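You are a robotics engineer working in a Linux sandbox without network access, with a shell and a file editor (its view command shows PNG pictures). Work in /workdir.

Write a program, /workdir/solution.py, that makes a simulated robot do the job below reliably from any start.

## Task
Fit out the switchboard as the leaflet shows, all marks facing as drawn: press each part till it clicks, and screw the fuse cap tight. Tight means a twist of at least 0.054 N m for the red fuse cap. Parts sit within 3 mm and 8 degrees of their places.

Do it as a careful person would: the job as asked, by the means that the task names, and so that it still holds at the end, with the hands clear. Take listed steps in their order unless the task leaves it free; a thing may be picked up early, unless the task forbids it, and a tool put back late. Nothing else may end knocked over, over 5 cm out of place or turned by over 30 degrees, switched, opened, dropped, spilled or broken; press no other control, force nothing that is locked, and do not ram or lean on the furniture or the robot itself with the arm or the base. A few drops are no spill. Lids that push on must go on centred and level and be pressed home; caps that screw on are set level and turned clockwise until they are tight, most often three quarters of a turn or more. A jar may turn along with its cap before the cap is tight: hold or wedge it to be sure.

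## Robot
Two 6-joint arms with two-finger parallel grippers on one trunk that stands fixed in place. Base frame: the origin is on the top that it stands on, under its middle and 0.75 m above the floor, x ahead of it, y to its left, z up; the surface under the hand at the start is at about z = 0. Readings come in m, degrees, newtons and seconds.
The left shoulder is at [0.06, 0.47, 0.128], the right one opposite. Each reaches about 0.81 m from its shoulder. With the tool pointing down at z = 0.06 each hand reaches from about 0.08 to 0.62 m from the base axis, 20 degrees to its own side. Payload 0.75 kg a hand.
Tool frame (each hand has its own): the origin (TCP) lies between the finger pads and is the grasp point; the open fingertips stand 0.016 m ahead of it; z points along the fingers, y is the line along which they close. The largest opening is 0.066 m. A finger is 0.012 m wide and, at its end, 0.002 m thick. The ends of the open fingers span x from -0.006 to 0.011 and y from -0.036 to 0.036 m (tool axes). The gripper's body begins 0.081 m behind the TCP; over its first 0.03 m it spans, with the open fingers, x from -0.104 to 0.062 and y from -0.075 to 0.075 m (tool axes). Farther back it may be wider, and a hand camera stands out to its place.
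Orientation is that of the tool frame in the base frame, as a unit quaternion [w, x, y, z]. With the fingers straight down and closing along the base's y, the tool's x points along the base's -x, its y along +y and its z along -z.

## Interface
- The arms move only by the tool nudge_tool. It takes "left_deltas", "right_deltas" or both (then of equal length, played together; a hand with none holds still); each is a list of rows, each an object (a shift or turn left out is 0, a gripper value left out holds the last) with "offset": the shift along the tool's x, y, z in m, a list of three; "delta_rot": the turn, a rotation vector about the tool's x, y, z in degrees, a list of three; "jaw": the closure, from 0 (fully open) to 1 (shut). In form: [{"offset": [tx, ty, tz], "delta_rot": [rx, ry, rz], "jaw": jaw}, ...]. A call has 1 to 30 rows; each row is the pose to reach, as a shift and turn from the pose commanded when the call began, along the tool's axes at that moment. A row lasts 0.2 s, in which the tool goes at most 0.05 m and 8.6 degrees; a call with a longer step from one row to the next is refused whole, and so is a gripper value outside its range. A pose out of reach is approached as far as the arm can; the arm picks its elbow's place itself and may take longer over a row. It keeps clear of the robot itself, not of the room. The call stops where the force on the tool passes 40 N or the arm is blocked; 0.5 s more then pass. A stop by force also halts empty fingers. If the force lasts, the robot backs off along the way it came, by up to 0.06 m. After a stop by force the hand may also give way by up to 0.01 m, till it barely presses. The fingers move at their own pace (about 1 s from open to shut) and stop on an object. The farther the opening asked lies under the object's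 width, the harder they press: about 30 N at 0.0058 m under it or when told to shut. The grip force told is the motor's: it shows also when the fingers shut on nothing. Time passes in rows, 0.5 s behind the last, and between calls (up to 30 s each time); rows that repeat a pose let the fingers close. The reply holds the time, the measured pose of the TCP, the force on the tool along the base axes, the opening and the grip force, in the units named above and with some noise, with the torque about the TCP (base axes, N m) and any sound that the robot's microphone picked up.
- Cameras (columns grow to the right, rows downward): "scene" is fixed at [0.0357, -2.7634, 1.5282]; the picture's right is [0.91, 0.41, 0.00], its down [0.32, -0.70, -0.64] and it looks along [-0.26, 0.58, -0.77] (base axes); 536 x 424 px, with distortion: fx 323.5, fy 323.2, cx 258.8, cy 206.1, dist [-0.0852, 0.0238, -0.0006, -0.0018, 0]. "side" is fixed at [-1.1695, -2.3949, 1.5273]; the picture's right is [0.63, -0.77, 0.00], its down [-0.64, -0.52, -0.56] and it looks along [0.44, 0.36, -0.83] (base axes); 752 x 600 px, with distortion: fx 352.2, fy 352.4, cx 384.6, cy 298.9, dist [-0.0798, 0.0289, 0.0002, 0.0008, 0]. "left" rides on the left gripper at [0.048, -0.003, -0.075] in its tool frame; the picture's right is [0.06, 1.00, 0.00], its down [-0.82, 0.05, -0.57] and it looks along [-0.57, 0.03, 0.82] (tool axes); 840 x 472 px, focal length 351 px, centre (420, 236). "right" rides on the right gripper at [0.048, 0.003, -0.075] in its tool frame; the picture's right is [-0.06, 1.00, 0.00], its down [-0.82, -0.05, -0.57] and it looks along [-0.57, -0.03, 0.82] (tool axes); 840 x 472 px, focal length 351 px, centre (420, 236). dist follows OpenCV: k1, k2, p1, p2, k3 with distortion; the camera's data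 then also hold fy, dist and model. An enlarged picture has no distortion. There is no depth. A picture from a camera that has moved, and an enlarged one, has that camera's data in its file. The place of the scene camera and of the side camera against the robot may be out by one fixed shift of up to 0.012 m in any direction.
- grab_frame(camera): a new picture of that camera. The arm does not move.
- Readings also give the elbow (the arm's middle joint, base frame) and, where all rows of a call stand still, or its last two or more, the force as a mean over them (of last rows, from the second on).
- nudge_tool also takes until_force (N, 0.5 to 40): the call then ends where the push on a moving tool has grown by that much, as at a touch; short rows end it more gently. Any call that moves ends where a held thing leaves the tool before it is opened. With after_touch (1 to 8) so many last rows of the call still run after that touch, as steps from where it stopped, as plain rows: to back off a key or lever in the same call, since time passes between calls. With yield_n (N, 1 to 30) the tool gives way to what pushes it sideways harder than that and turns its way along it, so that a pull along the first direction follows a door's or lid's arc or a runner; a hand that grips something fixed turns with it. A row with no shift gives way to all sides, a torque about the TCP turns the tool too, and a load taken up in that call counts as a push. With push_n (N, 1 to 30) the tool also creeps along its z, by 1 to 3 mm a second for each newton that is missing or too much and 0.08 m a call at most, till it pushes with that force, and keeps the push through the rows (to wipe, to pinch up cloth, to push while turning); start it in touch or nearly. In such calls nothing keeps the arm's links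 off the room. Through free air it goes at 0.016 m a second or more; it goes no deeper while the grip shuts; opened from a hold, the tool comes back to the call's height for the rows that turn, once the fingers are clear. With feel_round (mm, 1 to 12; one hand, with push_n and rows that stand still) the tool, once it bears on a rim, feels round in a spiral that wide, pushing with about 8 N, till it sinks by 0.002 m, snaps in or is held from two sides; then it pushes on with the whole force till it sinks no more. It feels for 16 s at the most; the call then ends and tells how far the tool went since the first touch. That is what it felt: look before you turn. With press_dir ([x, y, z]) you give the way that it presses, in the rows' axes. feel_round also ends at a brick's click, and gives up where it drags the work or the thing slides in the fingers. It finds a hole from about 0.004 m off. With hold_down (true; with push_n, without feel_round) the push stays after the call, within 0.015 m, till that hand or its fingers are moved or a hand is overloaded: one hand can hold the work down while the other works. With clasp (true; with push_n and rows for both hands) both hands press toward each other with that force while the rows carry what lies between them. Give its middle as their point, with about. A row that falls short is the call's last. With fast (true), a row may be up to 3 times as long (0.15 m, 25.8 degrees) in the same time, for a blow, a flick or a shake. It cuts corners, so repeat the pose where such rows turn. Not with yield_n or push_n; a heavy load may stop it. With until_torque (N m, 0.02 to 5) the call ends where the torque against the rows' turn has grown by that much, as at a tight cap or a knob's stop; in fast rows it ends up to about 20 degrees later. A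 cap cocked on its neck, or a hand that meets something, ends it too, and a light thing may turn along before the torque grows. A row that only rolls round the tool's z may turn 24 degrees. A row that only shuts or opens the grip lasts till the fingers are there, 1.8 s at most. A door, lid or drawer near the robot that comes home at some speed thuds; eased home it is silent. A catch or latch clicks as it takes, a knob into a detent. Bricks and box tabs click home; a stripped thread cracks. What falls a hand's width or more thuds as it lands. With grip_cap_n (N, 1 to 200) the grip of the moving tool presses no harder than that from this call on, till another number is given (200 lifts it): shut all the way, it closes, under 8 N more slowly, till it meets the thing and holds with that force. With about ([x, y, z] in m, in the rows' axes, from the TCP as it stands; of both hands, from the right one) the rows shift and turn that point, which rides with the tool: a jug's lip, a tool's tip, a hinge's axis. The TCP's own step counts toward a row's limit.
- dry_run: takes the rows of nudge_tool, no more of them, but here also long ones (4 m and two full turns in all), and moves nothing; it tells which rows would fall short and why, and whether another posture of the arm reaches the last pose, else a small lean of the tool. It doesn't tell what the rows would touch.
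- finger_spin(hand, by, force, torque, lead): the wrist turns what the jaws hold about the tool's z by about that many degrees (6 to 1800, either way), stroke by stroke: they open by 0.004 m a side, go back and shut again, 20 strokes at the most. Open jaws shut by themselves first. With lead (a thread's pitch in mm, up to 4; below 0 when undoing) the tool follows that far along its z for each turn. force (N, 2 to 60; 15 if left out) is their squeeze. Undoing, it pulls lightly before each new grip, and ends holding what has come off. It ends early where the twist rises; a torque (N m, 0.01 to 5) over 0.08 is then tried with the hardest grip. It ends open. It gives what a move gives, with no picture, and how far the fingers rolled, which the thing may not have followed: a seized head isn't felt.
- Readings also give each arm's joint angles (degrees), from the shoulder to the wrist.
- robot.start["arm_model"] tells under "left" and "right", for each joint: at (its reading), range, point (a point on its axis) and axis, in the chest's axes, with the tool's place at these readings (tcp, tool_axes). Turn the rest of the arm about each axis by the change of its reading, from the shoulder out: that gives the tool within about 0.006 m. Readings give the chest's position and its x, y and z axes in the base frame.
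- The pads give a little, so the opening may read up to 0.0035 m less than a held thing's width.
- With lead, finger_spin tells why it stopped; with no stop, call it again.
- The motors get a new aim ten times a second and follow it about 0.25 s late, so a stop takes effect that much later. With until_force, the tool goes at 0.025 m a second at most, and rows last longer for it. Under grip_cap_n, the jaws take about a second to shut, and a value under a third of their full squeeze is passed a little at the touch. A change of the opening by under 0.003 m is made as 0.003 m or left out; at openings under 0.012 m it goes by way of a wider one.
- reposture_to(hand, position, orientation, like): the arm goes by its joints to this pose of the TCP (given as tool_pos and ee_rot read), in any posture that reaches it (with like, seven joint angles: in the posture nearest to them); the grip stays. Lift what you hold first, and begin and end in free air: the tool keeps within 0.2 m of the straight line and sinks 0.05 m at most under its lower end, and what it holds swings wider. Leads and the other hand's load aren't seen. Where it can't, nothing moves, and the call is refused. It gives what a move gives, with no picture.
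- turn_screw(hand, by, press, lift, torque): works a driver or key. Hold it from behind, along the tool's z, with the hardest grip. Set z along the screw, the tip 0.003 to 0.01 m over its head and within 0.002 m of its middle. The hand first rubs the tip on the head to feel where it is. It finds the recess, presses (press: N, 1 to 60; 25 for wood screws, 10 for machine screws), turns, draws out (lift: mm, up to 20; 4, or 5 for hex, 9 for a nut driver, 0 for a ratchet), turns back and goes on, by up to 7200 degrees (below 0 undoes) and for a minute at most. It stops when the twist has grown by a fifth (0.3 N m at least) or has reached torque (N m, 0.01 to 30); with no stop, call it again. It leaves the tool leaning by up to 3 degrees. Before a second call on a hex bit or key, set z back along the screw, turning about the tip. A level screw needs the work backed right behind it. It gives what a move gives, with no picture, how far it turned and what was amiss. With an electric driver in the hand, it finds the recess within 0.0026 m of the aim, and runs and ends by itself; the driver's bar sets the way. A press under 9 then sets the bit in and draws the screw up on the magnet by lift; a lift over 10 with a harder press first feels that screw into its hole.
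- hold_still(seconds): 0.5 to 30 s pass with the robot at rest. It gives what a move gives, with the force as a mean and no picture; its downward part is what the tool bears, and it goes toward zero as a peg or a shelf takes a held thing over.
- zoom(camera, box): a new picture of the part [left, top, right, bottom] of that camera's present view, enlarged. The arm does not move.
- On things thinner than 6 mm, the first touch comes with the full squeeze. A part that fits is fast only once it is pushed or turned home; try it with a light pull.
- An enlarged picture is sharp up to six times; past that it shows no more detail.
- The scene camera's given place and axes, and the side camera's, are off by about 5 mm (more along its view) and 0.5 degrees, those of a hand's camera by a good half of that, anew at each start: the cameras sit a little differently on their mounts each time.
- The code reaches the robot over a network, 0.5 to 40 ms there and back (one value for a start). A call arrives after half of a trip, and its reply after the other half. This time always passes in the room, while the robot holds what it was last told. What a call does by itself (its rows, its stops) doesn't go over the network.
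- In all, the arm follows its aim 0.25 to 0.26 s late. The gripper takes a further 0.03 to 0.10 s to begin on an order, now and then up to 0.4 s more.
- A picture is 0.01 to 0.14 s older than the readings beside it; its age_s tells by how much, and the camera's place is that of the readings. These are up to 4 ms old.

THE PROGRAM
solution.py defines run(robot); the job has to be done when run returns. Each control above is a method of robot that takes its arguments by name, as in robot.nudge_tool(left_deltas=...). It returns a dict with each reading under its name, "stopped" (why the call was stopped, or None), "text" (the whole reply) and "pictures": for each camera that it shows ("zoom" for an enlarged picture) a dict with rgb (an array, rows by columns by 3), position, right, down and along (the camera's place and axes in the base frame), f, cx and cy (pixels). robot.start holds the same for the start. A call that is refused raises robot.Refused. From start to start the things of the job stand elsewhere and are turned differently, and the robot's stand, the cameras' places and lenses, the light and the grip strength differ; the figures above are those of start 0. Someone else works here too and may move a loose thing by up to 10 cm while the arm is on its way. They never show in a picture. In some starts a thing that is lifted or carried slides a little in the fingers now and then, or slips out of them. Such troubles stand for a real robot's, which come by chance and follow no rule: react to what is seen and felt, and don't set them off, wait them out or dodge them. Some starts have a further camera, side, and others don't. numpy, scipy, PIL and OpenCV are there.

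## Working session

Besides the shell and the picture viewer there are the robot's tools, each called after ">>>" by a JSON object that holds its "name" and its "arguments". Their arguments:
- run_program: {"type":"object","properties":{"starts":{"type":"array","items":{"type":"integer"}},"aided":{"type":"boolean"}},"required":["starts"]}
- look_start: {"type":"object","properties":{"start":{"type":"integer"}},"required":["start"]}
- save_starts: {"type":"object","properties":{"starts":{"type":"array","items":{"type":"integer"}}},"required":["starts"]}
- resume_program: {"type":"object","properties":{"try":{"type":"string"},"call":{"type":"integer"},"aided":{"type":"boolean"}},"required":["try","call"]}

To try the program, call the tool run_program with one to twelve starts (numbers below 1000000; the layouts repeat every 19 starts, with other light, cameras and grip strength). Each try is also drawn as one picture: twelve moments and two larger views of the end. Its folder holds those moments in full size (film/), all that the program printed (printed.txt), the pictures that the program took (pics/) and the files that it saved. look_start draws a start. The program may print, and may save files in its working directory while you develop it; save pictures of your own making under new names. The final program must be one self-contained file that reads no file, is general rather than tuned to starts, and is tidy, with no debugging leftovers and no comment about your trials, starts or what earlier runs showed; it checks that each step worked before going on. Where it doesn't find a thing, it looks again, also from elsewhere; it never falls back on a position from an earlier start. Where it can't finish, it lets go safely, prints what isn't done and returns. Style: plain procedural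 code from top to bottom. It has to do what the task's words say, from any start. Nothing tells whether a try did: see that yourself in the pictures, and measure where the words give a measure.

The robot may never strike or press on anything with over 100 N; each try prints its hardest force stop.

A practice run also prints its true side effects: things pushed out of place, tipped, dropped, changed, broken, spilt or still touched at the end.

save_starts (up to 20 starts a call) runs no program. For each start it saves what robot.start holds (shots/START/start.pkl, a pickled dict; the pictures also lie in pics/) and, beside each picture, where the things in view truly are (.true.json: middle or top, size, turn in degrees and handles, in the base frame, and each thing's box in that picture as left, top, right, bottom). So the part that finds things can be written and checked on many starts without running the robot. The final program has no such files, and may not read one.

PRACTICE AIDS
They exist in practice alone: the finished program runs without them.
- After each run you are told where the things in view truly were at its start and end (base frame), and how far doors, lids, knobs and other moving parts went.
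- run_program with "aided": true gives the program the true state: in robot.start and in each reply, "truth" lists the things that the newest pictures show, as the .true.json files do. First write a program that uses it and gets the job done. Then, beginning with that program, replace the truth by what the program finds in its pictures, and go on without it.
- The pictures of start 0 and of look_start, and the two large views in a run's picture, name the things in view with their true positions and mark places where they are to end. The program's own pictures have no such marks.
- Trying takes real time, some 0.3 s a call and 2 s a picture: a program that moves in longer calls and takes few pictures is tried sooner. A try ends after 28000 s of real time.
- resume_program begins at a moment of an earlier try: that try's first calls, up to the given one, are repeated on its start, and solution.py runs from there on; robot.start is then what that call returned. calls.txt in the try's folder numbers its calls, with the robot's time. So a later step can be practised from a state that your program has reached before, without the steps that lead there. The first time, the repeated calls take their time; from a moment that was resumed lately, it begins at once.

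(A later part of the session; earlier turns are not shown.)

```bash
cd /workdir; grep -vE "checkpoint drop|in hand|gripped|clue nothing|on case nothing" runs/027_start120/notes.txt | cut -c1-112 | sed -n '12,95p'
```

```text
726 1412 review fuse link [-70.2 174.9  28. ] t0 d0.0 0.59 e78 [] #26
726 1412 plan fuse link left 6 20.00 True
729 1418 at grasp [-0.4  0.4 -0.8] [-0.6 -0.5 -1.5]
732 1423    !! INJECT drop fuse link [-38.7  56.8 110.3]
733 1424    !! dropped fuse link [-37.4  54.6 131.6]
734 1426 search near [-38.6  56.7 110.5]
744 1443 on case fuse link [-40.8  55.8  78.7] t7 d13.6 0.52 e21 [] #46
746 1445 on case fuse link [-36.6  57.7  74. ] t14 d24.2 0.57 e40 [] #49
746 1445 plan fuse link left 6 20.00 True
749 1453 review fuse link [-39.4  55.2  81.7] t13 d3.7 0.67 e46 [] #53
749 1453 plan fuse link left 6 20.00 True
751 1457 review fuse link [-38.4  56.1  86.2] t32 d1.3 0.83 e60 [] #56
751 1457 plan fuse link left 6 20.00 True
753 1460 review fuse link [-35.6  51.8  83.7] t44 d5.1 0.76 e53 [] #59
753 1460 plan fuse link left 6 20.00 True
755 1462 review fuse link [-34.6  50.4  83.8] t49 d1.8 0.67 e33 [] #62
755 1462 plan fuse link left 6 20.00 True
760 1470 at grasp [-0.1 -0.7 -0.2] [ 0.3 -2.4 -1. ]
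763 1476    !! INJECT drop fuse link [-55.  100.4 122.6]
764 1477    !! dropped fuse link [-50.6  95.9 143. ]
765 1479 search near [-54.6  99.9 122.5]
777 1499 on case fuse link [-34.9  98.5  72. ] t90 d5.5 0.50 e26 [] #87
779 1501 on case fuse link [-37.8  55.5  70.5] t5 d23.8 0.60 e22 [] #90
781 1503 on case fuse link [-37.3  55.1  87.3] t2 d11.5 0.79 e43 [] #93
781 1503 plan fuse link left 6 20.00 True
783 1508 review fuse link [-39.   54.5  94.4] t16 d1.8 0.47 e23 [] #96
783 1508 plan fuse link left 6 20.00 True
785 1511 review nothing [-39.   54.5  94.4] #99
787 1514 review fuse link [-39.8  58.1  90.6] t4 d3.7 0.74 e30 [] #102
787 1514 plan fuse link left 6 20.00 True
791 1521 at grasp [ 0.7  0.4 -1.2] [ 1.1 -1.8  0. ]
792 1522    !! grasp failed
794 1525 search near [-39.8  58.1  90.6]
808 1546 on case fuse link [-40.   53.4  87.8] t5 d23.6 0.81 e40 [] #127
808 1546 plan fuse link left 6 20.00 True
810 1552 review nothing [-40.   53.4  87.8] #130
812 1554 review fuse link [-38.9  48.9  80.9] t12 d4.6 0.47 e17 [] #133
812 1554 plan fuse link left 6 20.00 True
816 1562 at grasp [-0.1 -0.3 -0.1] [ 0.7 -0.1 -0.2]
817 1563    !! grasp failed
819 1566 search near [-38.9  48.9  80.9]
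831 1587 on case fuse link [-38.3  53.6  86.2] t13 d23.1 0.94 e54 [] #155
831 1587 plan fuse link left 6 20.00 True
833 1594 review nothing [-38.3  53.6  86.2] #158
835 1596 review nothing [-38.3  53.6  86.2] #161
835 1596 search near [-38.3  53.6  86.2]
843 1609 on case fuse link [-39.8  57.1  86.9] t2 d12.0 0.95 e51 [] #170
843 1609 plan fuse link left 6 20.00 True
845 1612 review nothing [-39.8  57.1  86.9] #173
847 1614 review fuse link [-41.   56.4  90.6] t4 d1.4 0.94 e55 [] #176
847 1614 plan fuse link left 6 20.00 True
850 1621 at grasp [ 0.4 -0.1  0.1] [-0.2  0.8 -0.4]
851 1622    !! grasp failed
853 1625 search near [-41.   56.4  90.6]
863 1642 on case fuse link [-37.2  55.4  86.5] t2 d11.2 0.75 e36 [] #194
863 1642 plan fuse link left 6 20.00 True
865 1649 review nothing [-37.2  55.4  86.5] #197
867 1651 review nothing [-37.2  55.4  86.5] #200
867 1651 search near [-37.2  55.4  86.5]
877 1666 on case fuse link [-40.4  57.2  88.8] t2 d20.7 0.93 e52 [] #212
877 1666 plan fuse link left 6 20.00 True
879 1670 review fuse link [-41.1  50.1  76.4] t19 d7.2 0.57 e24 [] #215
879 1670 plan fuse link left 6 20.00 True
881 1674 review nothing [-41.1  50.1  76.4] #218
883 1677 review nothing [-41.1  50.1  76.4] #221
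883 1677 search near [-41.1  50.1  76.4]
891 1690 on case fuse link [-39.8  57.1  86.5] t1 d12.0 0.93 e51 [] #230
891 1690 plan fuse link left 6 20.00 True
893 1695 review nothing [-39.8  57.1  86.5] #233
895 1697 review fuse link [-39.4  58.1  91.6] t5 d1.1 0.93 e49 [] #236
895 1697 plan fuse link left 6 20.00 True
900 1709 at grasp [ 0.5 -0.3 -0.7] [ 1.  -1.6 -0.3]
901 1710    !! grasp failed
903 1713 search near [-39.4  58.1  91.6]
917 1735 on case fuse link [-36.1  55.2  60.6] t6 d25.4 0.60 e21 [] #262
919 1737 on case fuse link [-38.1  53.   90.9] t15 d22.5 0.87 e42 [] #265
919 1737 plan fuse link left 6 20.00 True
921 1744 review nothing [-38.1  53.   90.9] #268
923 1746 review nothing [-38.1  53.   90.9] #271
923 1746 search near [-38.1  53.   90.9]
931 1760 on case fuse link [-39.4  57.   87.1] t2 d11.7 0.93 e48 [] #280
931 1760 plan fuse link left 6 20.00 True
933 1765 review fuse link [-41.   51.8  82.4] t19 d5.4 0.55 e17 [] #283
933 1765 plan fuse link left 6 20.00 True
```

```bash
cd /workdir && python3 dev/show.py 027_start120 46 49 53 56 59 62 87 93 102 127 155 176; grep -n "checkpoint\|GAVE\|INJECT" runs/027_start120/notes.txt | cut -c1-100
```

```text
1:702 1371 checkpoint ==== cover rss 101
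12:724 1408 checkpoint ==== fuse link rss 164
18:732 1423    !! INJECT drop fuse link [-38.7  56.8 110.3]
19:732 1423 checkpoint drop rss 164
36:763 1476    !! INJECT drop fuse link [-55.  100.4 122.6]
37:763 1476 checkpoint drop rss 164
330:1434 2523    !! GAVE UP fuse link
331:1434 2523 checkpoint ==== fuse cap rss 319
359:1491 2655    !! INJECT drop fuse cap [-38.5  55.7 109.4]
360:1491 2655 checkpoint drop rss 319
381:1538 2730    !! INJECT drop fuse cap [-53.8 100.4 119.7]
382:1538 2730 checkpoint drop rss 319
481:1806 3128    !! INJECT drop fuse cap [-169.2   97.2   44.9]
482:1806 3128 checkpoint drop rss 340
597:2134 3576    !! GAVE UP fuse cap
598:2134 3576 checkpoint ==== knob rss 347
610:2155 3624    !! INJECT drop knob [ 38.5 -66.5 104.6]
611:2155 3624 checkpoint drop rss 347
619:2175 3654    !! INJECT drop knob [ 23.9 -23.8 110.4]
620:2175 3654 checkpoint drop rss 347
787:2485 4289    !! INJECT drop knob [-68.4 -29.  103.9]
788:2485 4289 checkpoint drop rss 347
```

View /workdir/v/a.jpg

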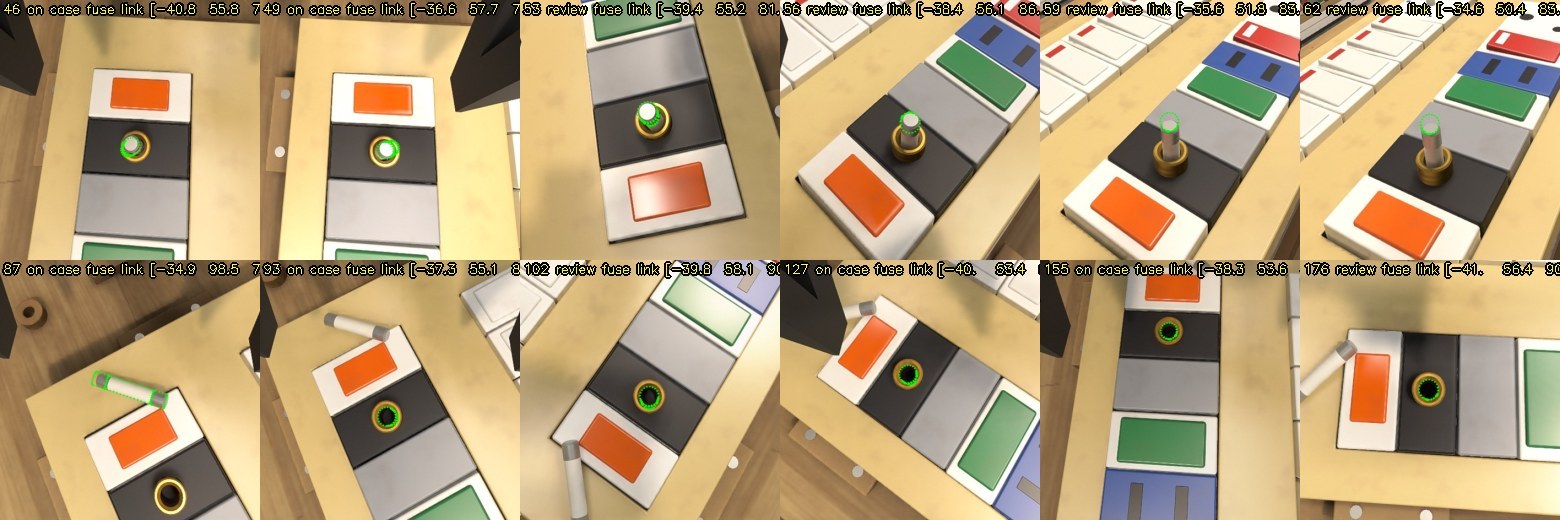

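```bash
cd /workdir && sed -n '359,597p' runs/027_start120/notes.txt | grep -vE "checkpoint drop|in hand|gripped|clue nothing|on case nothing|plan |search near|found (knob|cover)" | cut -d' ' -f3- | cut -c1-90 | head -75
```

```text
   !! INJECT drop fuse cap [-38.5  55.7 109.4]
   !! dropped fuse cap [-37.3  53.3 134.1]
on case fuse cap [ 4.5 53.8 73.7] t90 d11.2 0.74 e118 [] #1035
review fuse cap [ 3.8 54.  73.8] t90 d0.7 0.58 e104 [] #1038
at grasp [0.1 0.6 1. ] [-0.6  1.   2.7]
set down [1.1 0.1 0.5] [ 1.  -1.   1.4] 18.40
review fuse cap [-169.3   96.3   11.9] t0 d1.4 0.61 e136 [] #1059
review fuse cap [-168.8   96.5   11.9] t0 d0.5 0.67 e144 [] #1062
at grasp [ 0.2  0.7 -0.3] [-0.5  0.2 -0.3]
   !! INJECT drop fuse cap [-53.8 100.4 119.7]
   !! nudge_tool None ['heard: thud']
   !! dropped fuse cap [-51.7  98.5 144.1]
   !! searching bench for fuse cap
   !! searching bench for fuse cap
found fuse cap [-250.6   25.7   12.1] t180 d0.7 0.72 e99 [] #1363
review fuse cap [-251.2   25.4   11.8] t180 d0.6 0.63 e123 [] #1370
at grasp [ 0.8 -0.3 -0.2] [-0.7 -1.   0. ]
set down [ 1.  -0.   0.4] [3.  0.5 0.8] 18.60
review fuse cap [ -66.1 -281.5   22.1] t90 d2.6 0.59 e129 [] #1390
at grasp [0.2 0.5 0.7] [-1.   3.4  0.7]
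set down [-0.5  0.3  0.6] [-0.6  1.  -0.8] 18.50
review fuse cap [-170.    96.3   12.1] t0 d1.2 0.59 e138 [] #1408
at grasp [-0.4 -0.1  0.4] [ 0.3  0.7 -0.6]
   !! INJECT drop fuse cap [-169.2   97.2   44.9]
   !! dropped fuse cap [-169.1   94.5   70.2]
   !! searching bench for fuse cap
   !! searching bench for fuse cap
   !! searching bench for fuse cap
   !! GAVE UP fuse cap
```

```bash
cd /workdir && sed -n '610,830p' runs/027_start120/notes.txt | grep -vE "checkpoint drop|in hand|gripped|clue nothing|on case nothing|plan |search near|found cover" | cut -d' ' -f3- | cut -c1-90 | head -50
```

```text
   !! INJECT drop knob [ 38.5 -66.5 104.6]
   !! dropped knob [ 41.2 -66.1 126. ]
on case knob [ 38.8 -69.2  77.1] t0 d10.2 0.72 e163 [] #1887
review knob [ 38.1 -68.7  77.2] t0 d0.9 0.69 e147 [] #1890
at grasp [-0.3 -0.1  0.5] [ 0.5 -1.7 -0.1]
   !! INJECT drop knob [ 23.9 -23.8 110.4]
   !! dropped knob [ 26.4 -27.5 128.7]
on case knob [-72.6 -26.5  64. ] t0 d13.7 0.61 e167 [] #1966
review knob [-73.  -26.8  64. ] t0 d0.5 0.41 e155 [] #1969
at grasp [-1.7 -1.3  5.7] [-4.   4.7  7.3]
   !! grasp failed
found fuse cap [-282.1   23.8    9.7] t90 d22.1 0.55 e105 [] #1987
on case knob [-72.8 -24.9  67.4] t8 d14.7 0.65 e166 [] #1990
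review knob [-69.9 -28.1  64.1] t0 d4.4 0.45 e126 [] #1994
review knob [-72.6 -25.5  65.3] t9 d3.8 0.66 e194 [] #1997
review knob [-68.9 -26.8  64.2] t0 d3.9 0.35 e99 [] #2000
review knob [-73.2 -26.   64.7] t9 d4.4 0.63 e198 [] #2003
review knob [-69.2 -25.3  64.2] t0 d4.0 0.45 e139 [] #2006
at grasp [3.6 1.9 9.9] [ 0.3  5.8 10.8]
   !! grasp failed
on case knob [-72.5 -26.6  64. ] t0 d13.6 0.60 e164 [] #2020
review knob [-65.7 -29.3  66.7] t7 d7.3 0.48 e156 [] #2023
review knob [-65.4 -25.3  66. ] t16 d3.9 0.63 e146 [] #2026
review knob [-71.5 -23.9  71. ] t26 d6.2 0.40 e128 [] #2030
review knob [-70.4 -24.5  70.7] t17 d1.3 0.63 e147 [] #2034
review nothing [-70.4 -24.5  70.7] #2037
review knob [-71.7 -27.9  64.1] t0 d3.6 0.46 e128 [] #2040
at grasp [3.9 2.6 9.8] [-0.6  4.5 12. ]
   !! grasp failed
on case knob [-72.5 -26.8  64. ] t0 d13.5 0.60 e164 [] #2054
review knob [-65.1 -30.1  66. ] t7 d8.1 0.45 e151 [] #2057
review knob [-68.1 -27.6  70.3] t13 d3.9 0.60 e143 [] #2060
review knob [-67.7 -32.3  65.7] t12 d4.7 0.55 e141 [] #2063
review nothing [-67.7 -32.3  65.7] #2066
review knob [-74.1 -27.3  66.4] t11 d8.2 0.61 e175 [] #2069
at grasp [-0.3  0.2  4.9] [-2.7  5.   7.3]
   !! grasp failed
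on case knob [-72.6 -26.7  64. ] t0 d13.6 0.61 e161 [] #2085
review knob [-65.6 -28.8  66.6] t7 d7.3 0.50 e158 [] #2088
review knob [-71.4 -33.2  66.4] t22 d7.2 0.55 e159 [] #2091
review knob [-73.1 -28.6  69.9] t90 d4.9 0.34 e115 [] #2094
review nothing [-73.1 -28.6  69.9] #2097
review knob [-73.8 -27.3  66.2] t11 d1.5 0.62 e180 [] #2100
at grasp [-1.5 -0.2  3.7] [-4.5  2.3  7.2]
   !! grasp failed
on case knob [-72.6 -26.5  63.9] t0 d13.7 0.61 e165 [] #2120
review knob [-65.3 -29.8  66.1] t7 d8.0 0.45 e151 [] #2123
review knob [-72.  -28.7  64.2] t0 d6.8 0.36 e127 [] #2126
review knob [-65.6 -27.2  66.4] t6 d6.5 0.47 e132 [] #2129
review knob [-67.7 -27.6  65.9] t10 d2.1 0.42 e114 [] #2132
```

```bash
cd /workdir && ls && wc -l src/*
```

```text
dev
lsthings.py
mk.sh
pics
runs
shots
solution.py
src
src_020
src_022
src_024
src_024b
src_026
src_old
start0
tile.py
v
   76 src/1_geometry.py
  108 src/2_shapes.py
  174 src/3_arms.py
  201 src/4_vision.py
  242 src/5_motion.py
  436 src/6_finding.py
  140 src/7_handling.py
  478 src/8_job.py
 1855 total
```

```bash
cd /workdir && cat src/6*
```

```text
# ---------------------------------------------------------------- recognising parts

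def likeness(colours, paint):
    """How well colours fit a paint, from 0 to 1. Glare washes the glossy paints out toward white."""
    a, b, width, dim, bright = PAINTS[paint]
    chroma, level = -np.diff(np.log(colours + 8), axis=-1), colours.mean(-1)

    def nearness(start, end, spread):
        way, span = chroma - start, np.subtract(end, start)
        off = way - np.clip(way @ span / (span @ span), 0, 1)[..., None] * span
        return np.exp(-0.5 * (off ** 2).sum(-1) / spread ** 2)

    shade = np.maximum(0, np.maximum(dim - level, level - bright)) / 40
    match = nearness(a, b, width) * (0.15 + 0.85 * np.exp(-0.5 * shade ** 2))
    if paint in GLOSSY:
        pale = np.multiply(a, 0.2) + [0.02, 0.04]
        match = np.maximum(match, 0.5 * nearness(pale, a, 0.04) * np.clip((colours.max(-1) - 170) / 50, 0, 1))
    return match


def crosses(b, eye, rays, grow=0.0):
    """Which rays from the eye meet an obstacle that is grown by so much."""
    hull = np.c_[np.vstack([np.eye(3), -np.eye(3)]), np.tile(b.half + grow, 2)]
    enter, leave = ray_spans(hull, apply(b.to_box, eye[None])[0], rays @ b.to_box[:3, :3].T)
    return np.maximum(enter, 0) < leave


def pixel_rays(view):
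    u, v = np.meshgrid(*map(np.arange, view.free.shape[::-1]))
    return np.dstack([(np.dstack([u, v]) - view.centre) / view.focal, np.ones(u.shape)]) @ view.pose[:3, :3].T


def bare_likeness(view):
    """How well the pixels fit the bare table or board, or the case as far as it is built."""
    eye, rays = view.pose[:3, 3], pixel_rays(view)
    grey = ~crosses(BOARD, eye, rays, -2) | crosses(CASE_BOX, eye, rays, 2)
    wood = crosses(BOARD, eye, rays, 3)
    match = np.maximum(likeness(view.image, "wood") * wood, likeness(view.image, "table") * grey)
    v, u, paints = render(view, job.built, job.case)
    for paint in np.unique(paints):
        pixels = v[paints == paint], u[paints == paint]
        match[pixels] = likeness(view.image[pixels], list(PAINTS)[paint])
    return match


def built_edges(view, spot):
    """Where the case and what is fitted show their own edges, which a loose part on top would hide."""
    spread = max(1.2, 0.8 * scale_at(view, job.case[:3, 3]))
    edges, shown = find_edges(view, job.built, job.case, 2 * spread), np.zeros(spot.free.shape, np.float32)
    if edges:
        uv = pixels_of(spot, apply(job.case, edges.points))
        weight, inside = match_edges(view, edges, job.case, spread)[1], is_free(spot, uv)
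        np.add.at(shown, tuple(uv[inside].round().astype(int).T[::-1]), 4 * np.maximum(weight[inside] - 0.3, 0))
    return cv2.GaussianBlur(shown, (0, 0), 1.5)


def patch(view, point, radius, pixels_per_mm=1.3):
    """The picture round a point, with what each paint gains there over the bare background."""
    k = scale_at(view, point)
    spot = reduced(view, pixels_per_mm / k, pixels_of(view, point[None])[0], np.full(2, radius * k))
    bare = np.log(bare_likeness(spot) + 0.12)
    spot.gains = np.float32([(np.log(likeness(spot.image, paint) + 0.02) - bare) * spot.free / 17 for paint in PAINTS])
    return spot


def paint_evidence(spot, shape, T):
    v, u, paint = render(spot, shape, T)
    return spot.gains[paint, v, u].sum()


def scale_at(view, point):
    """Pixels per mm."""
    return view.focal / length(point - view.pose[:3, 3])


def edge_evidence(view, shape, T):
    """Edges found less edges missed, in mm, and the share found."""
    spread = max(1.2, 0.35 * scale_at(view, T[:3, 3]))
    edges = find_edges(view, shape, T, 2 * spread)
    if not edges:
        return 0.0, 0.0
    weight = match_edges(view, edges, T, spread)[1]
    return 1.5 * (weight - 0.3).sum(), weight.mean()


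def evidence_for(view, spot, shape, T):
    return paint_evidence(spot, shape, T) + edge_evidence(view, shape, T)[0]


def fit_part(view, shape, T, coarse=2.0, flat=False):
    """Fits a part that lies flat on something, or one that is free to tilt."""
    k = scale_at(view, T[:3, 3])
    reaches = [max(2.0, k * r) for r in (4, 2, 1, 0.5) if r <= coarse]
    return fit([view], shape, T, reaches, [5, 5, 0.2, 0.2, 0.2, 15] if flat else [5, 5, 2, 8, 8, 15])[0]


def ground_at(points):
    """Height of the fixed surface under points."""
    level = np.zeros(points.shape[:-1])
    for b in (BOARD, CASE_BOX):
        level[(abs(points[..., :2] - b.middle[:2]) < b.half[:2]).all(-1)] = b.middle[2] + b.half[2]
    return level


ANY_TURN = rot(Z, np.arange(0, 360, 15))
PATTERNS = [  # family, shape to search with, the paint that calls for it, its roll when it lies on its side
    ("narrow", make_shape(housing(NARROW, "white")), None, 84), ("wide", make_shape(housing(WIDE, "white")), None, 84),
    ("narrow", make_shape(housing(NARROW, "white") + [block(35, 17, 12, 14.2, "white", fillet=0.9)]), "red", 84),
    ("narrow", make_shape(housing(NARROW, "white") + [block(35, 17, 12, 14.2, "red", fillet=0.9)]), "red", 84),
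    ("narrow", KINDS["charging port"].shape, "blue", 84), ("narrow", KINDS["bell push"].shape, "green", 84),
    ("narrow", KINDS["lamp"].shape, "orange", 84), ("narrow", KINDS["fuse holder"].shape, "black", 90),
    ("knob", make_shape([disc(28, 0, 16, "blue", fillet=0.8)]), "blue", 90),
    ("cap", KINDS["fuse cap"].shape, "red", 90),
    ("link", KINDS["fuse link"].shape, None, 90), ("stand", KINDS["link in its stand"].shape, None, 0)]


def ways_to_lie(family, shape, side, eye, point):
    """Groups of poses on the line of sight to a point, each with whether the part then lies flat."""
    square = family in ("narrow", "wide")
    ring = point + np.c_[np.cos(np.arange(8) * np.pi / 4), np.sin(np.arange(8) * np.pi / 4), np.zeros(8)] * 22
    levels = np.unique(np.r_[ground_at(ring), CASE_TOP + np.array([8, 13] if ground_at(point) == CASE_TOP else [])])

    def poses(leans, level, rise=0):
        yaw, pitch, roll = np.array([(yaw, pitch, roll) for pitch, roll in leans for yaw in range(0, 360, 10)
                                     if yaw < (360 if square and (pitch or roll % 180) else 180)
                                     and (square or roll or not yaw)]).T
        T = rot(Z, yaw) @ rot(Y, pitch) @ rot(X, roll) @ shift(*-shape.middle)
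        z = level + rise - apply(T, shape.corners)[..., 2].min(-1)
        return shift(*(eye + np.outer((z - eye[2]) / (point[2] - eye[2]), point - eye)).T) @ T

    if family in ("link", "stand"):
        return [(poses([(0, side)], level), True) for level in levels]
    flat = [(0, 0), (0, side)] + [(0, 180)] * square
    leaning = [(0, 42), (0, 65), (0, 105), (0, 125), (17, 88), (-17, 88), (75, 0)] if square \
        else [(0, 33), (0, 62), (0, 118), (0, 147)]
    sunk = [CASE_TOP - depth for depth in (1, 8, 14) if levels[-1] > CASE_TOP]
    return [(poses([lean], level), True) for lean in flat for level in levels] + [(poses(leaning, levels[0]), False)] \
        + [(poses([(0, 0), (0, 18), (18, 0)][:2 + square], level), False) for level in sunk]


def variants(family):
    """The parts of a family, each in the ways round that its outline can't tell apart."""
    turns = {"narrow": rot(Z, [0, 180]), "wide": rot(Z, [0, 90, 180, 270]),
             "knob": [*ANY_TURN, *shift(z=16) @ rot(X, 180) @ ANY_TURN]}.get(family, [np.eye(4)])
    return [(name, turn) for name, kind in KINDS.items() if kind.family == family
            for turn in turns[:None if kind.marked else 1]]


def middle_of(part):
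    return apply(part.pose, KINDS[part.name].shape.middle[None])[0]


def prejudice(known, name, T):
    """What earlier pictures of a part count against its being the named one at about a pose."""
    if not known:
        return 0.0
    alike = [doubt for other, turn, doubt in known.rivals
             if other == name and length(difference(known.pose @ turn, T)[3:]) < 40]
    return 0.7 * min(min(alike, default=known.doubts.get(name, 0.0)), 250)


def weigh(view, spot, known, family, T, flat, trials=3):
    """Fits the likeliest parts of a family at about a pose. Gives them, the best first."""
    options = []
    for name, turn in variants(family):
        prior = prejudice(known, name, T @ turn)
        evidence = evidence_for(view, spot, KINDS[name].shape, T @ turn) - prior
        options.append(Record(name=name, pose=T @ turn, flat=flat, prior=prior, evidence=evidence))
    options.sort(key=lambda o: -o.evidence)
    if family == "knob":
        options = [options[0], next(o for o in options if o.pose[:3, 2] @ options[0].pose[:3, 2] < 0)]
    for option in options[:trials]:
        shape = KINDS[option.name].shape
        option.pose = fit_part(view, shape, option.pose, 1, flat)
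        edges, option.share = edge_evidence(view, shape, option.pose)
        option.evidence = paint_evidence(spot, shape, option.pose) + edges - option.prior
    return sorted(options[:trials], key=lambda o: -o.evidence) + options[trials:]


def polish(view, spot, option):
    """A leaning part shows its tilt and distance only weakly, so its fit is tried again from other ones."""
    shape, best = KINDS[option.name].shape, (option.evidence, option.pose)
    for attempt in range(3):
        face = best[1] @ shift(z=12)
        sight = unit(face[:3, 3] - view.pose[:3, 3])
        guesses = [face @ rot(axis, tilt) for axis in (X, Y) for tilt in (-12, 12)] \
            + [shift(*sight * way) @ face for way in (-6, 6)]
        poses = [fit_part(view, shape, T @ shift(z=-12)) for T in guesses]
        best = max([best] + [(evidence_for(view, spot, shape, T) - option.prior, T) for T in poses], key=lambda f: f[0])
    return best[1]


def unlikeliness(shape, T, flat):
    """Counts against a pose in which a part would lean, hover, or stick in something."""
    points = apply(T, shape.points)
    if (ground_at(points) == CASE_TOP).all() and T[2, 3] > CASE_TOP:
        return 0 if flat else 12
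    gap = distance_to([TABLE, BOARD, CASE_BOX], points)
    on_step = np.ptp(ground_at(points)) > 0
    return min(60, 2 * gap ** 2) + (0 if flat else 12 if on_step else 40)


def cap_way_round(view, T, known):
    """The cap's pose with z toward its closed end, which may glare but lacks the hole's sharp edge."""
    eye = apply(inverse(T), view.pose[:3, 3][None])[0]
    end = 24 * UP * (eye[2] > 12)
    if abs(unit(eye - end)[2]) > 0.18:
        rings = apply(T, end + ANY_TURN[:, :3, 0] * np.arange(3.5, 8.1, 0.25)[:, None, None])
        level = np.log(sample(view.image, pixels_of(view, rings)).mean(-1) + 5)
        closed = np.percentile(abs(level[4:] - level[:-4]).max(0), 70) < 0.13
        right = closed == (eye[2] > 12)
    else:
        right = not known or T[:3, 2] @ known.pose[:3, 2] > 0
    return T if right else T @ shift(z=24) @ rot(X, 180)


def recognise(view, point, reach=14, known=None):
    """The part that best explains the picture near a point, or None. A known part narrows the search."""
    spot, guesses = patch(view, point, 34 + reach), []
    spot.gains -= built_edges(view, spot)

    def guess(family, shape, T, flat):
        T = fit_part(view, shape, T, 2, flat)
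        return evidence_for(view, spot, shape, T) - unlikeliness(shape, T, flat), family, T, flat

    for family, shape, paint, side in PATTERNS:
        if known and family.replace("stand", "link") != KINDS[known.name].family:
            continue
        if not paint or (spot.gains[list(PAINTS).index(paint)] > 0.08).sum() >= 25:
            found = [guess(family, shape, T, flat)
                     for poses, flat in ways_to_lie(family, shape, side, view.pose[:3, 3], point)
                     for T in slide(spot, shape, poses, 1.3 * reach)[:2 if flat else 5]]
            guesses += sorted(found, key=lambda f: -f[0])[:2]
    guesses.sort(key=lambda g: -g[0])
    guesses = [g for g in guesses[:4] if g[0] > guesses[0][0] - 120]
    if known:
        guesses.append(guess(KINDS[known.name].family, KINDS[known.name].shape, known.pose, known.flat))
    results = [weigh(view, spot, known, *g[1:]) for g in guesses]
    for leaning in sorted((r[0] for r in results if not r[0].flat), key=lambda o: -o.evidence)[:1]:
        results.append(weigh(view, spot, known, family_of(leaning), polish(view, spot, leaning), False))
    options = max(results, key=lambda r: r[0].evidence - unlikeliness(KINDS[r[0].name].shape, r[0].pose, r[0].flat))
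    part = options[0]
    part.in_stand = part.name == "link in its stand"
    if part.in_stand:
        part.name = "fuse link"
    if part.name == "fuse cap":
        part.pose = cap_way_round(view, part.pose, known)
    part.rivals = [(o.name, inverse(part.pose) @ o.pose, max(0, part.evidence - o.evidence)) for o in options]
    part.doubts = {name: doubt for name, _, doubt in reversed(part.rivals)}
    least = 15 if part.name == "fuse link" or part.share > 0.6 else 45
    return part if part.evidence > least and part.share > 0.33 else None


# ---------------------------------------------------------------- searching the bench

AREA = np.stack(np.meshgrid(np.arange(-260.0, 290, 2), np.arange(-610.0, 520, 2), 20.0, indexing="ij"), -1)[:, :, 0]


def look_at(point, distance, span=None, sight=-UP):
    """A picture of a point by the hand that gets there most easily, as near to a line of sight as it can."""
    options = []
    for arm in job.arms:
        q, line = view_joints(arm, point, distance, (0, 15, 30, 45))
        if len(q) and not arm.held:
            cost = effort(arm, q) + 0.15 * angle_between(line, sight) + (not span) * 6 * abs(tool_pose(arm, q)[:, 0, 1])
            options.append((cost.min() + 3 * (arm.side * (point[1] - arm.base[1, 3]) < -60), arm, q[cost.argmin()]))
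    if not options:
        return None
    _, arm, q = min(options, key=lambda option: option[0])
    travel(arm, q, OPEN)
    return photograph(arm, point, span)


def clues(view):
    """Where a picture shows edges or colours that nothing known accounts for, and how far it can be trusted."""
    half = np.array(view.free.shape[::-1]) / 2
    small = reduced(view, 0.5, half, half)
    eye, rays = view.pose[:3, 3], pixel_rays(small)
    open_ground = small.free > 0
    for b in obstacles():
        if b is not TABLE and b is not BOARD:
            open_ground &= ~crosses(b, eye, rays, 4)
    rim = crosses(BOARD, eye, rays, 4) & ~crosses(BOARD_FACE, eye, rays)
    odd = cv2.erode(np.float32(bare_likeness(small) < 0.2), np.ones((3, 3)))
    clue = np.maximum(odd, np.clip((small.strength - 0.7) / 0.15, 0, 1) * ~rim)
    uv = pixels_of(small, AREA)
    sight = eye - AREA
    trust = is_free(small, uv) * np.clip(unit(sight)[..., 2] - 0.6, 0, 1) * (length(sight) < 450)
    return sample(np.float32(clue * open_ground), uv) * trust, sample(np.float32(open_ground), uv) * trust


def clue_map(views):
    clue, trust = np.sum([clues(view) for view in views], 0)
    return cv2.morphologyEx(np.float32(clue / (trust + 0.03)), cv2.MORPH_CLOSE,
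                            cv2.getStructuringElement(cv2.MORPH_ELLIPSE, (9, 9)))


def footprint(part, margin):
    """The cells of the area that a part covers."""
    corners = apply(part.pose, KINDS[part.name].shape.corners)[:, :2]
    cells = cv2.convexHull(((corners - AREA[0, 0, :2]) / 2)[:, ::-1].round().astype(np.int32))
    mask = cv2.fillConvexPoly(np.zeros(AREA.shape[:2], np.uint8), cells, 1)
    return cv2.polylines(mask, [cells], True, 1, int(margin)) > 0


def family_of(part):
    return KINDS[part.name].family


def loose_parts():
    return [part for part in job.parts if part.seat is None]


def parts_near(point, reach):
    """The loose parts within reach of a point, the nearest first."""
    gaps = [(length((middle_of(part) - point)[:2]), i, part) for i, part in enumerate(loose_parts())]
    return [part for gap, _, part in sorted(gaps) if gap < reach]


def forget(parts):
    job.parts = [part for part in job.parts if all(part is not other for other in parts)]


def support_of(part):
    """What a part rests on, as obstacles: the cover's blocks or the link's stand."""
    if part.name == "cover" and 20 < part.pose[2, 3] < 32 and angle_between(part.pose[:3, 2], UP) < 3:
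        return [box((-88, 88), (-118, 118), (-26, 0), part.pose)]
    return [box((-9, 9), (-9, 9), (-16, -4), part.pose)] if part.in_stand else []


def convincing(part, slack):
    least = {"wide": 0.65, "narrow": 0.55, "knob": 0.37}
    return part is not None and part.share > least.get(family_of(part), 0.45) - slack


def add_part(part):
    """Enters a part that was seen in place of any that was thought to lie there, unless that one was far clearer."""
    rivals = [other for other in loose_parts() if length(middle_of(other) - middle_of(part)) < 14
              and "cover" not in (part.name, other.name)]
    if all(other.share < part.share + 0.15 for other in rivals):
        forget(rivals)
        part.seat = None
        job.parts.append(part)


COVER_LEANS = [(24, np.eye(4)), (70, np.eye(4))] + [(40, rot(X, lean)) for lean in (-14, 14)] \
    + [(40, rot(Y, lean)) for lean in (-32, -16, 16, 32)]


def locate_cover(views, known=None):
    """The cover where the pictures show it best, or None. It may lie level, also on the case, or lean."""
    shape = KINDS["cover"].shape
    spots = [patch(view, point_at(view, view.centre, 30), 280, 0.3) for view in views]

    def evidence(T):
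        return sum(evidence_for(view, spot, shape, T) for view, spot in zip(views, spots))

    guesses = [known.pose] if known else []
    for view, spot in zip(views, spots):
        spot.gains *= ~crosses(LEAFLET, view.pose[:3, 3], pixel_rays(spot))
        for z, lean in COVER_LEANS:
            poses = shift(*point_at(view, view.centre, z)) @ rot(Z, np.arange(0, 180, 6)) @ lean
            guesses.append(fit([view], shape, slide(spot, shape, poses, 45)[0], (24, 16, 8, 4))[0])
    guesses = sorted(guesses, key=evidence)[-3:]
    for attempt in range(2):
        T, share, _ = max((fit(views, shape, T, (12, 8, 4, 2.5)) for T in guesses), key=lambda f: evidence(f[0]))
        guesses = [T, *T @ shift([0, 0, 18, -18], [27, -27, 0, 0]), *T @ rot(X, [-8, 8]), *T @ rot(Y, [-10, 10])]
    if evidence(T) < 60 or distance_to([LEAFLET], T[None, :3, 3]) < 0:
        return None
    return Record(name="cover", pose=T, in_stand=False, doubts={"cover": 0}, share=share, evidence=evidence(T))


def search(points, slack):
    """Looks over the bench at some points, then closely at every spot that is not accounted for.

    Each search looks from a new side. The more slack, the fainter the clues and fits that count."""
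    aside = rot(Z, 137 * job.searches)[:3, 0] * (job.searches > 0)
    job.searches += 1
    views = [view for view in (look_at(point + 30 * aside, 260) for point in points) if view]
    if not views:
        return
    cover = None if any(part.name == "cover" for part in job.parts) else locate_cover(views)
    if convincing(cover, slack):
        add_part(cover)
        note("found cover", cover.pose[:3, 3], cover.share)
    clue, last = clue_map(views), points[-1]
    for part in loose_parts():
        clue[footprint(part, 7)] = 0
    for attempt in range(40):
        heat = cv2.GaussianBlur(clue, (0, 0), 5)
        peaks = AREA[(heat >= cv2.dilate(heat, np.ones((11, 11)))) & (heat > max(0.15, 0.3 - slack / 2))]
        if not len(peaks):
            break
        last = peaks[length(peaks - last).argmin()]
        view = look_at(last, 160, 100, 0.3 * aside - UP)
        part = view and recognise(view, last, 18)
        note_seen("found" if convincing(part, slack) else "clue", last, view, part)
        if convincing(part, slack):
            add_part(part)
            clue[footprint(part, 9) | (length(AREA - last) < 8)] = 0
        else:
            clue[length(AREA - last) < 22] = 0


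def search_bench(slack):
    rows = enumerate((-480, -240, 0, 240))
    search([np.array([x, y, 20.0]) for k, y in rows for x in (-150, -30, 90, 200)[::(-1) ** k]], slack)


def search_case(name, near, slack):
    """Looks for a part on top of the case, outward from a point; at a hint of it, also from other sides."""
    known = Record(name=name, pose=job.case @ shift(z=2) @ job.steps[0][1], flat=False, rivals=[],
                   doubts={other: 100 * (other != name) for other in KINDS})
    points = np.transpose(grid(np.arange(-60.0, 61, 30), np.arange(-96.0, 97, 32), [CASE_TOP + 16]))
    for point in points[np.argsort(length(points - near))]:
        for look in range(5):
            view = look_at(point, 160, 110, 0.5 * (look > 0) * rot(Z, 90 * look)[:3, 0] - UP)
            seen = view and recognise(view, point, 18, known)
            note_seen("on case", point, view, seen)
            if not seen or seen.evidence < 35:
                break
            if convincing(seen, slack) and seen.name == name:
                add_part(seen)
                return
            point = np.r_[middle_of(seen)[:2], point[2]]


def search_near(part, slack):
    """Forgets a part and its neighbours and looks there anew: on the bench and, if need be, on the case."""
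    point, kin = middle_of(part), [family_of(other) for other in job.parts].count(family_of(part))
    note("search near", point)
    forget(parts_near(point, 45))
    search([np.r_[point[:2] + 60 * rot(Z, turn)[:2, 0], 20] for turn in (0, 120, 240)], slack + 0.05)
    if [family_of(other) for other in job.parts].count(family_of(part)) < kin and part.name != "cover" \
            and point[2] > CASE_TOP - 8 and distance_to([CASE_BOX], point[None] * [1, 1, 0]) < 30:
        search_case(part.name, point, slack)
```

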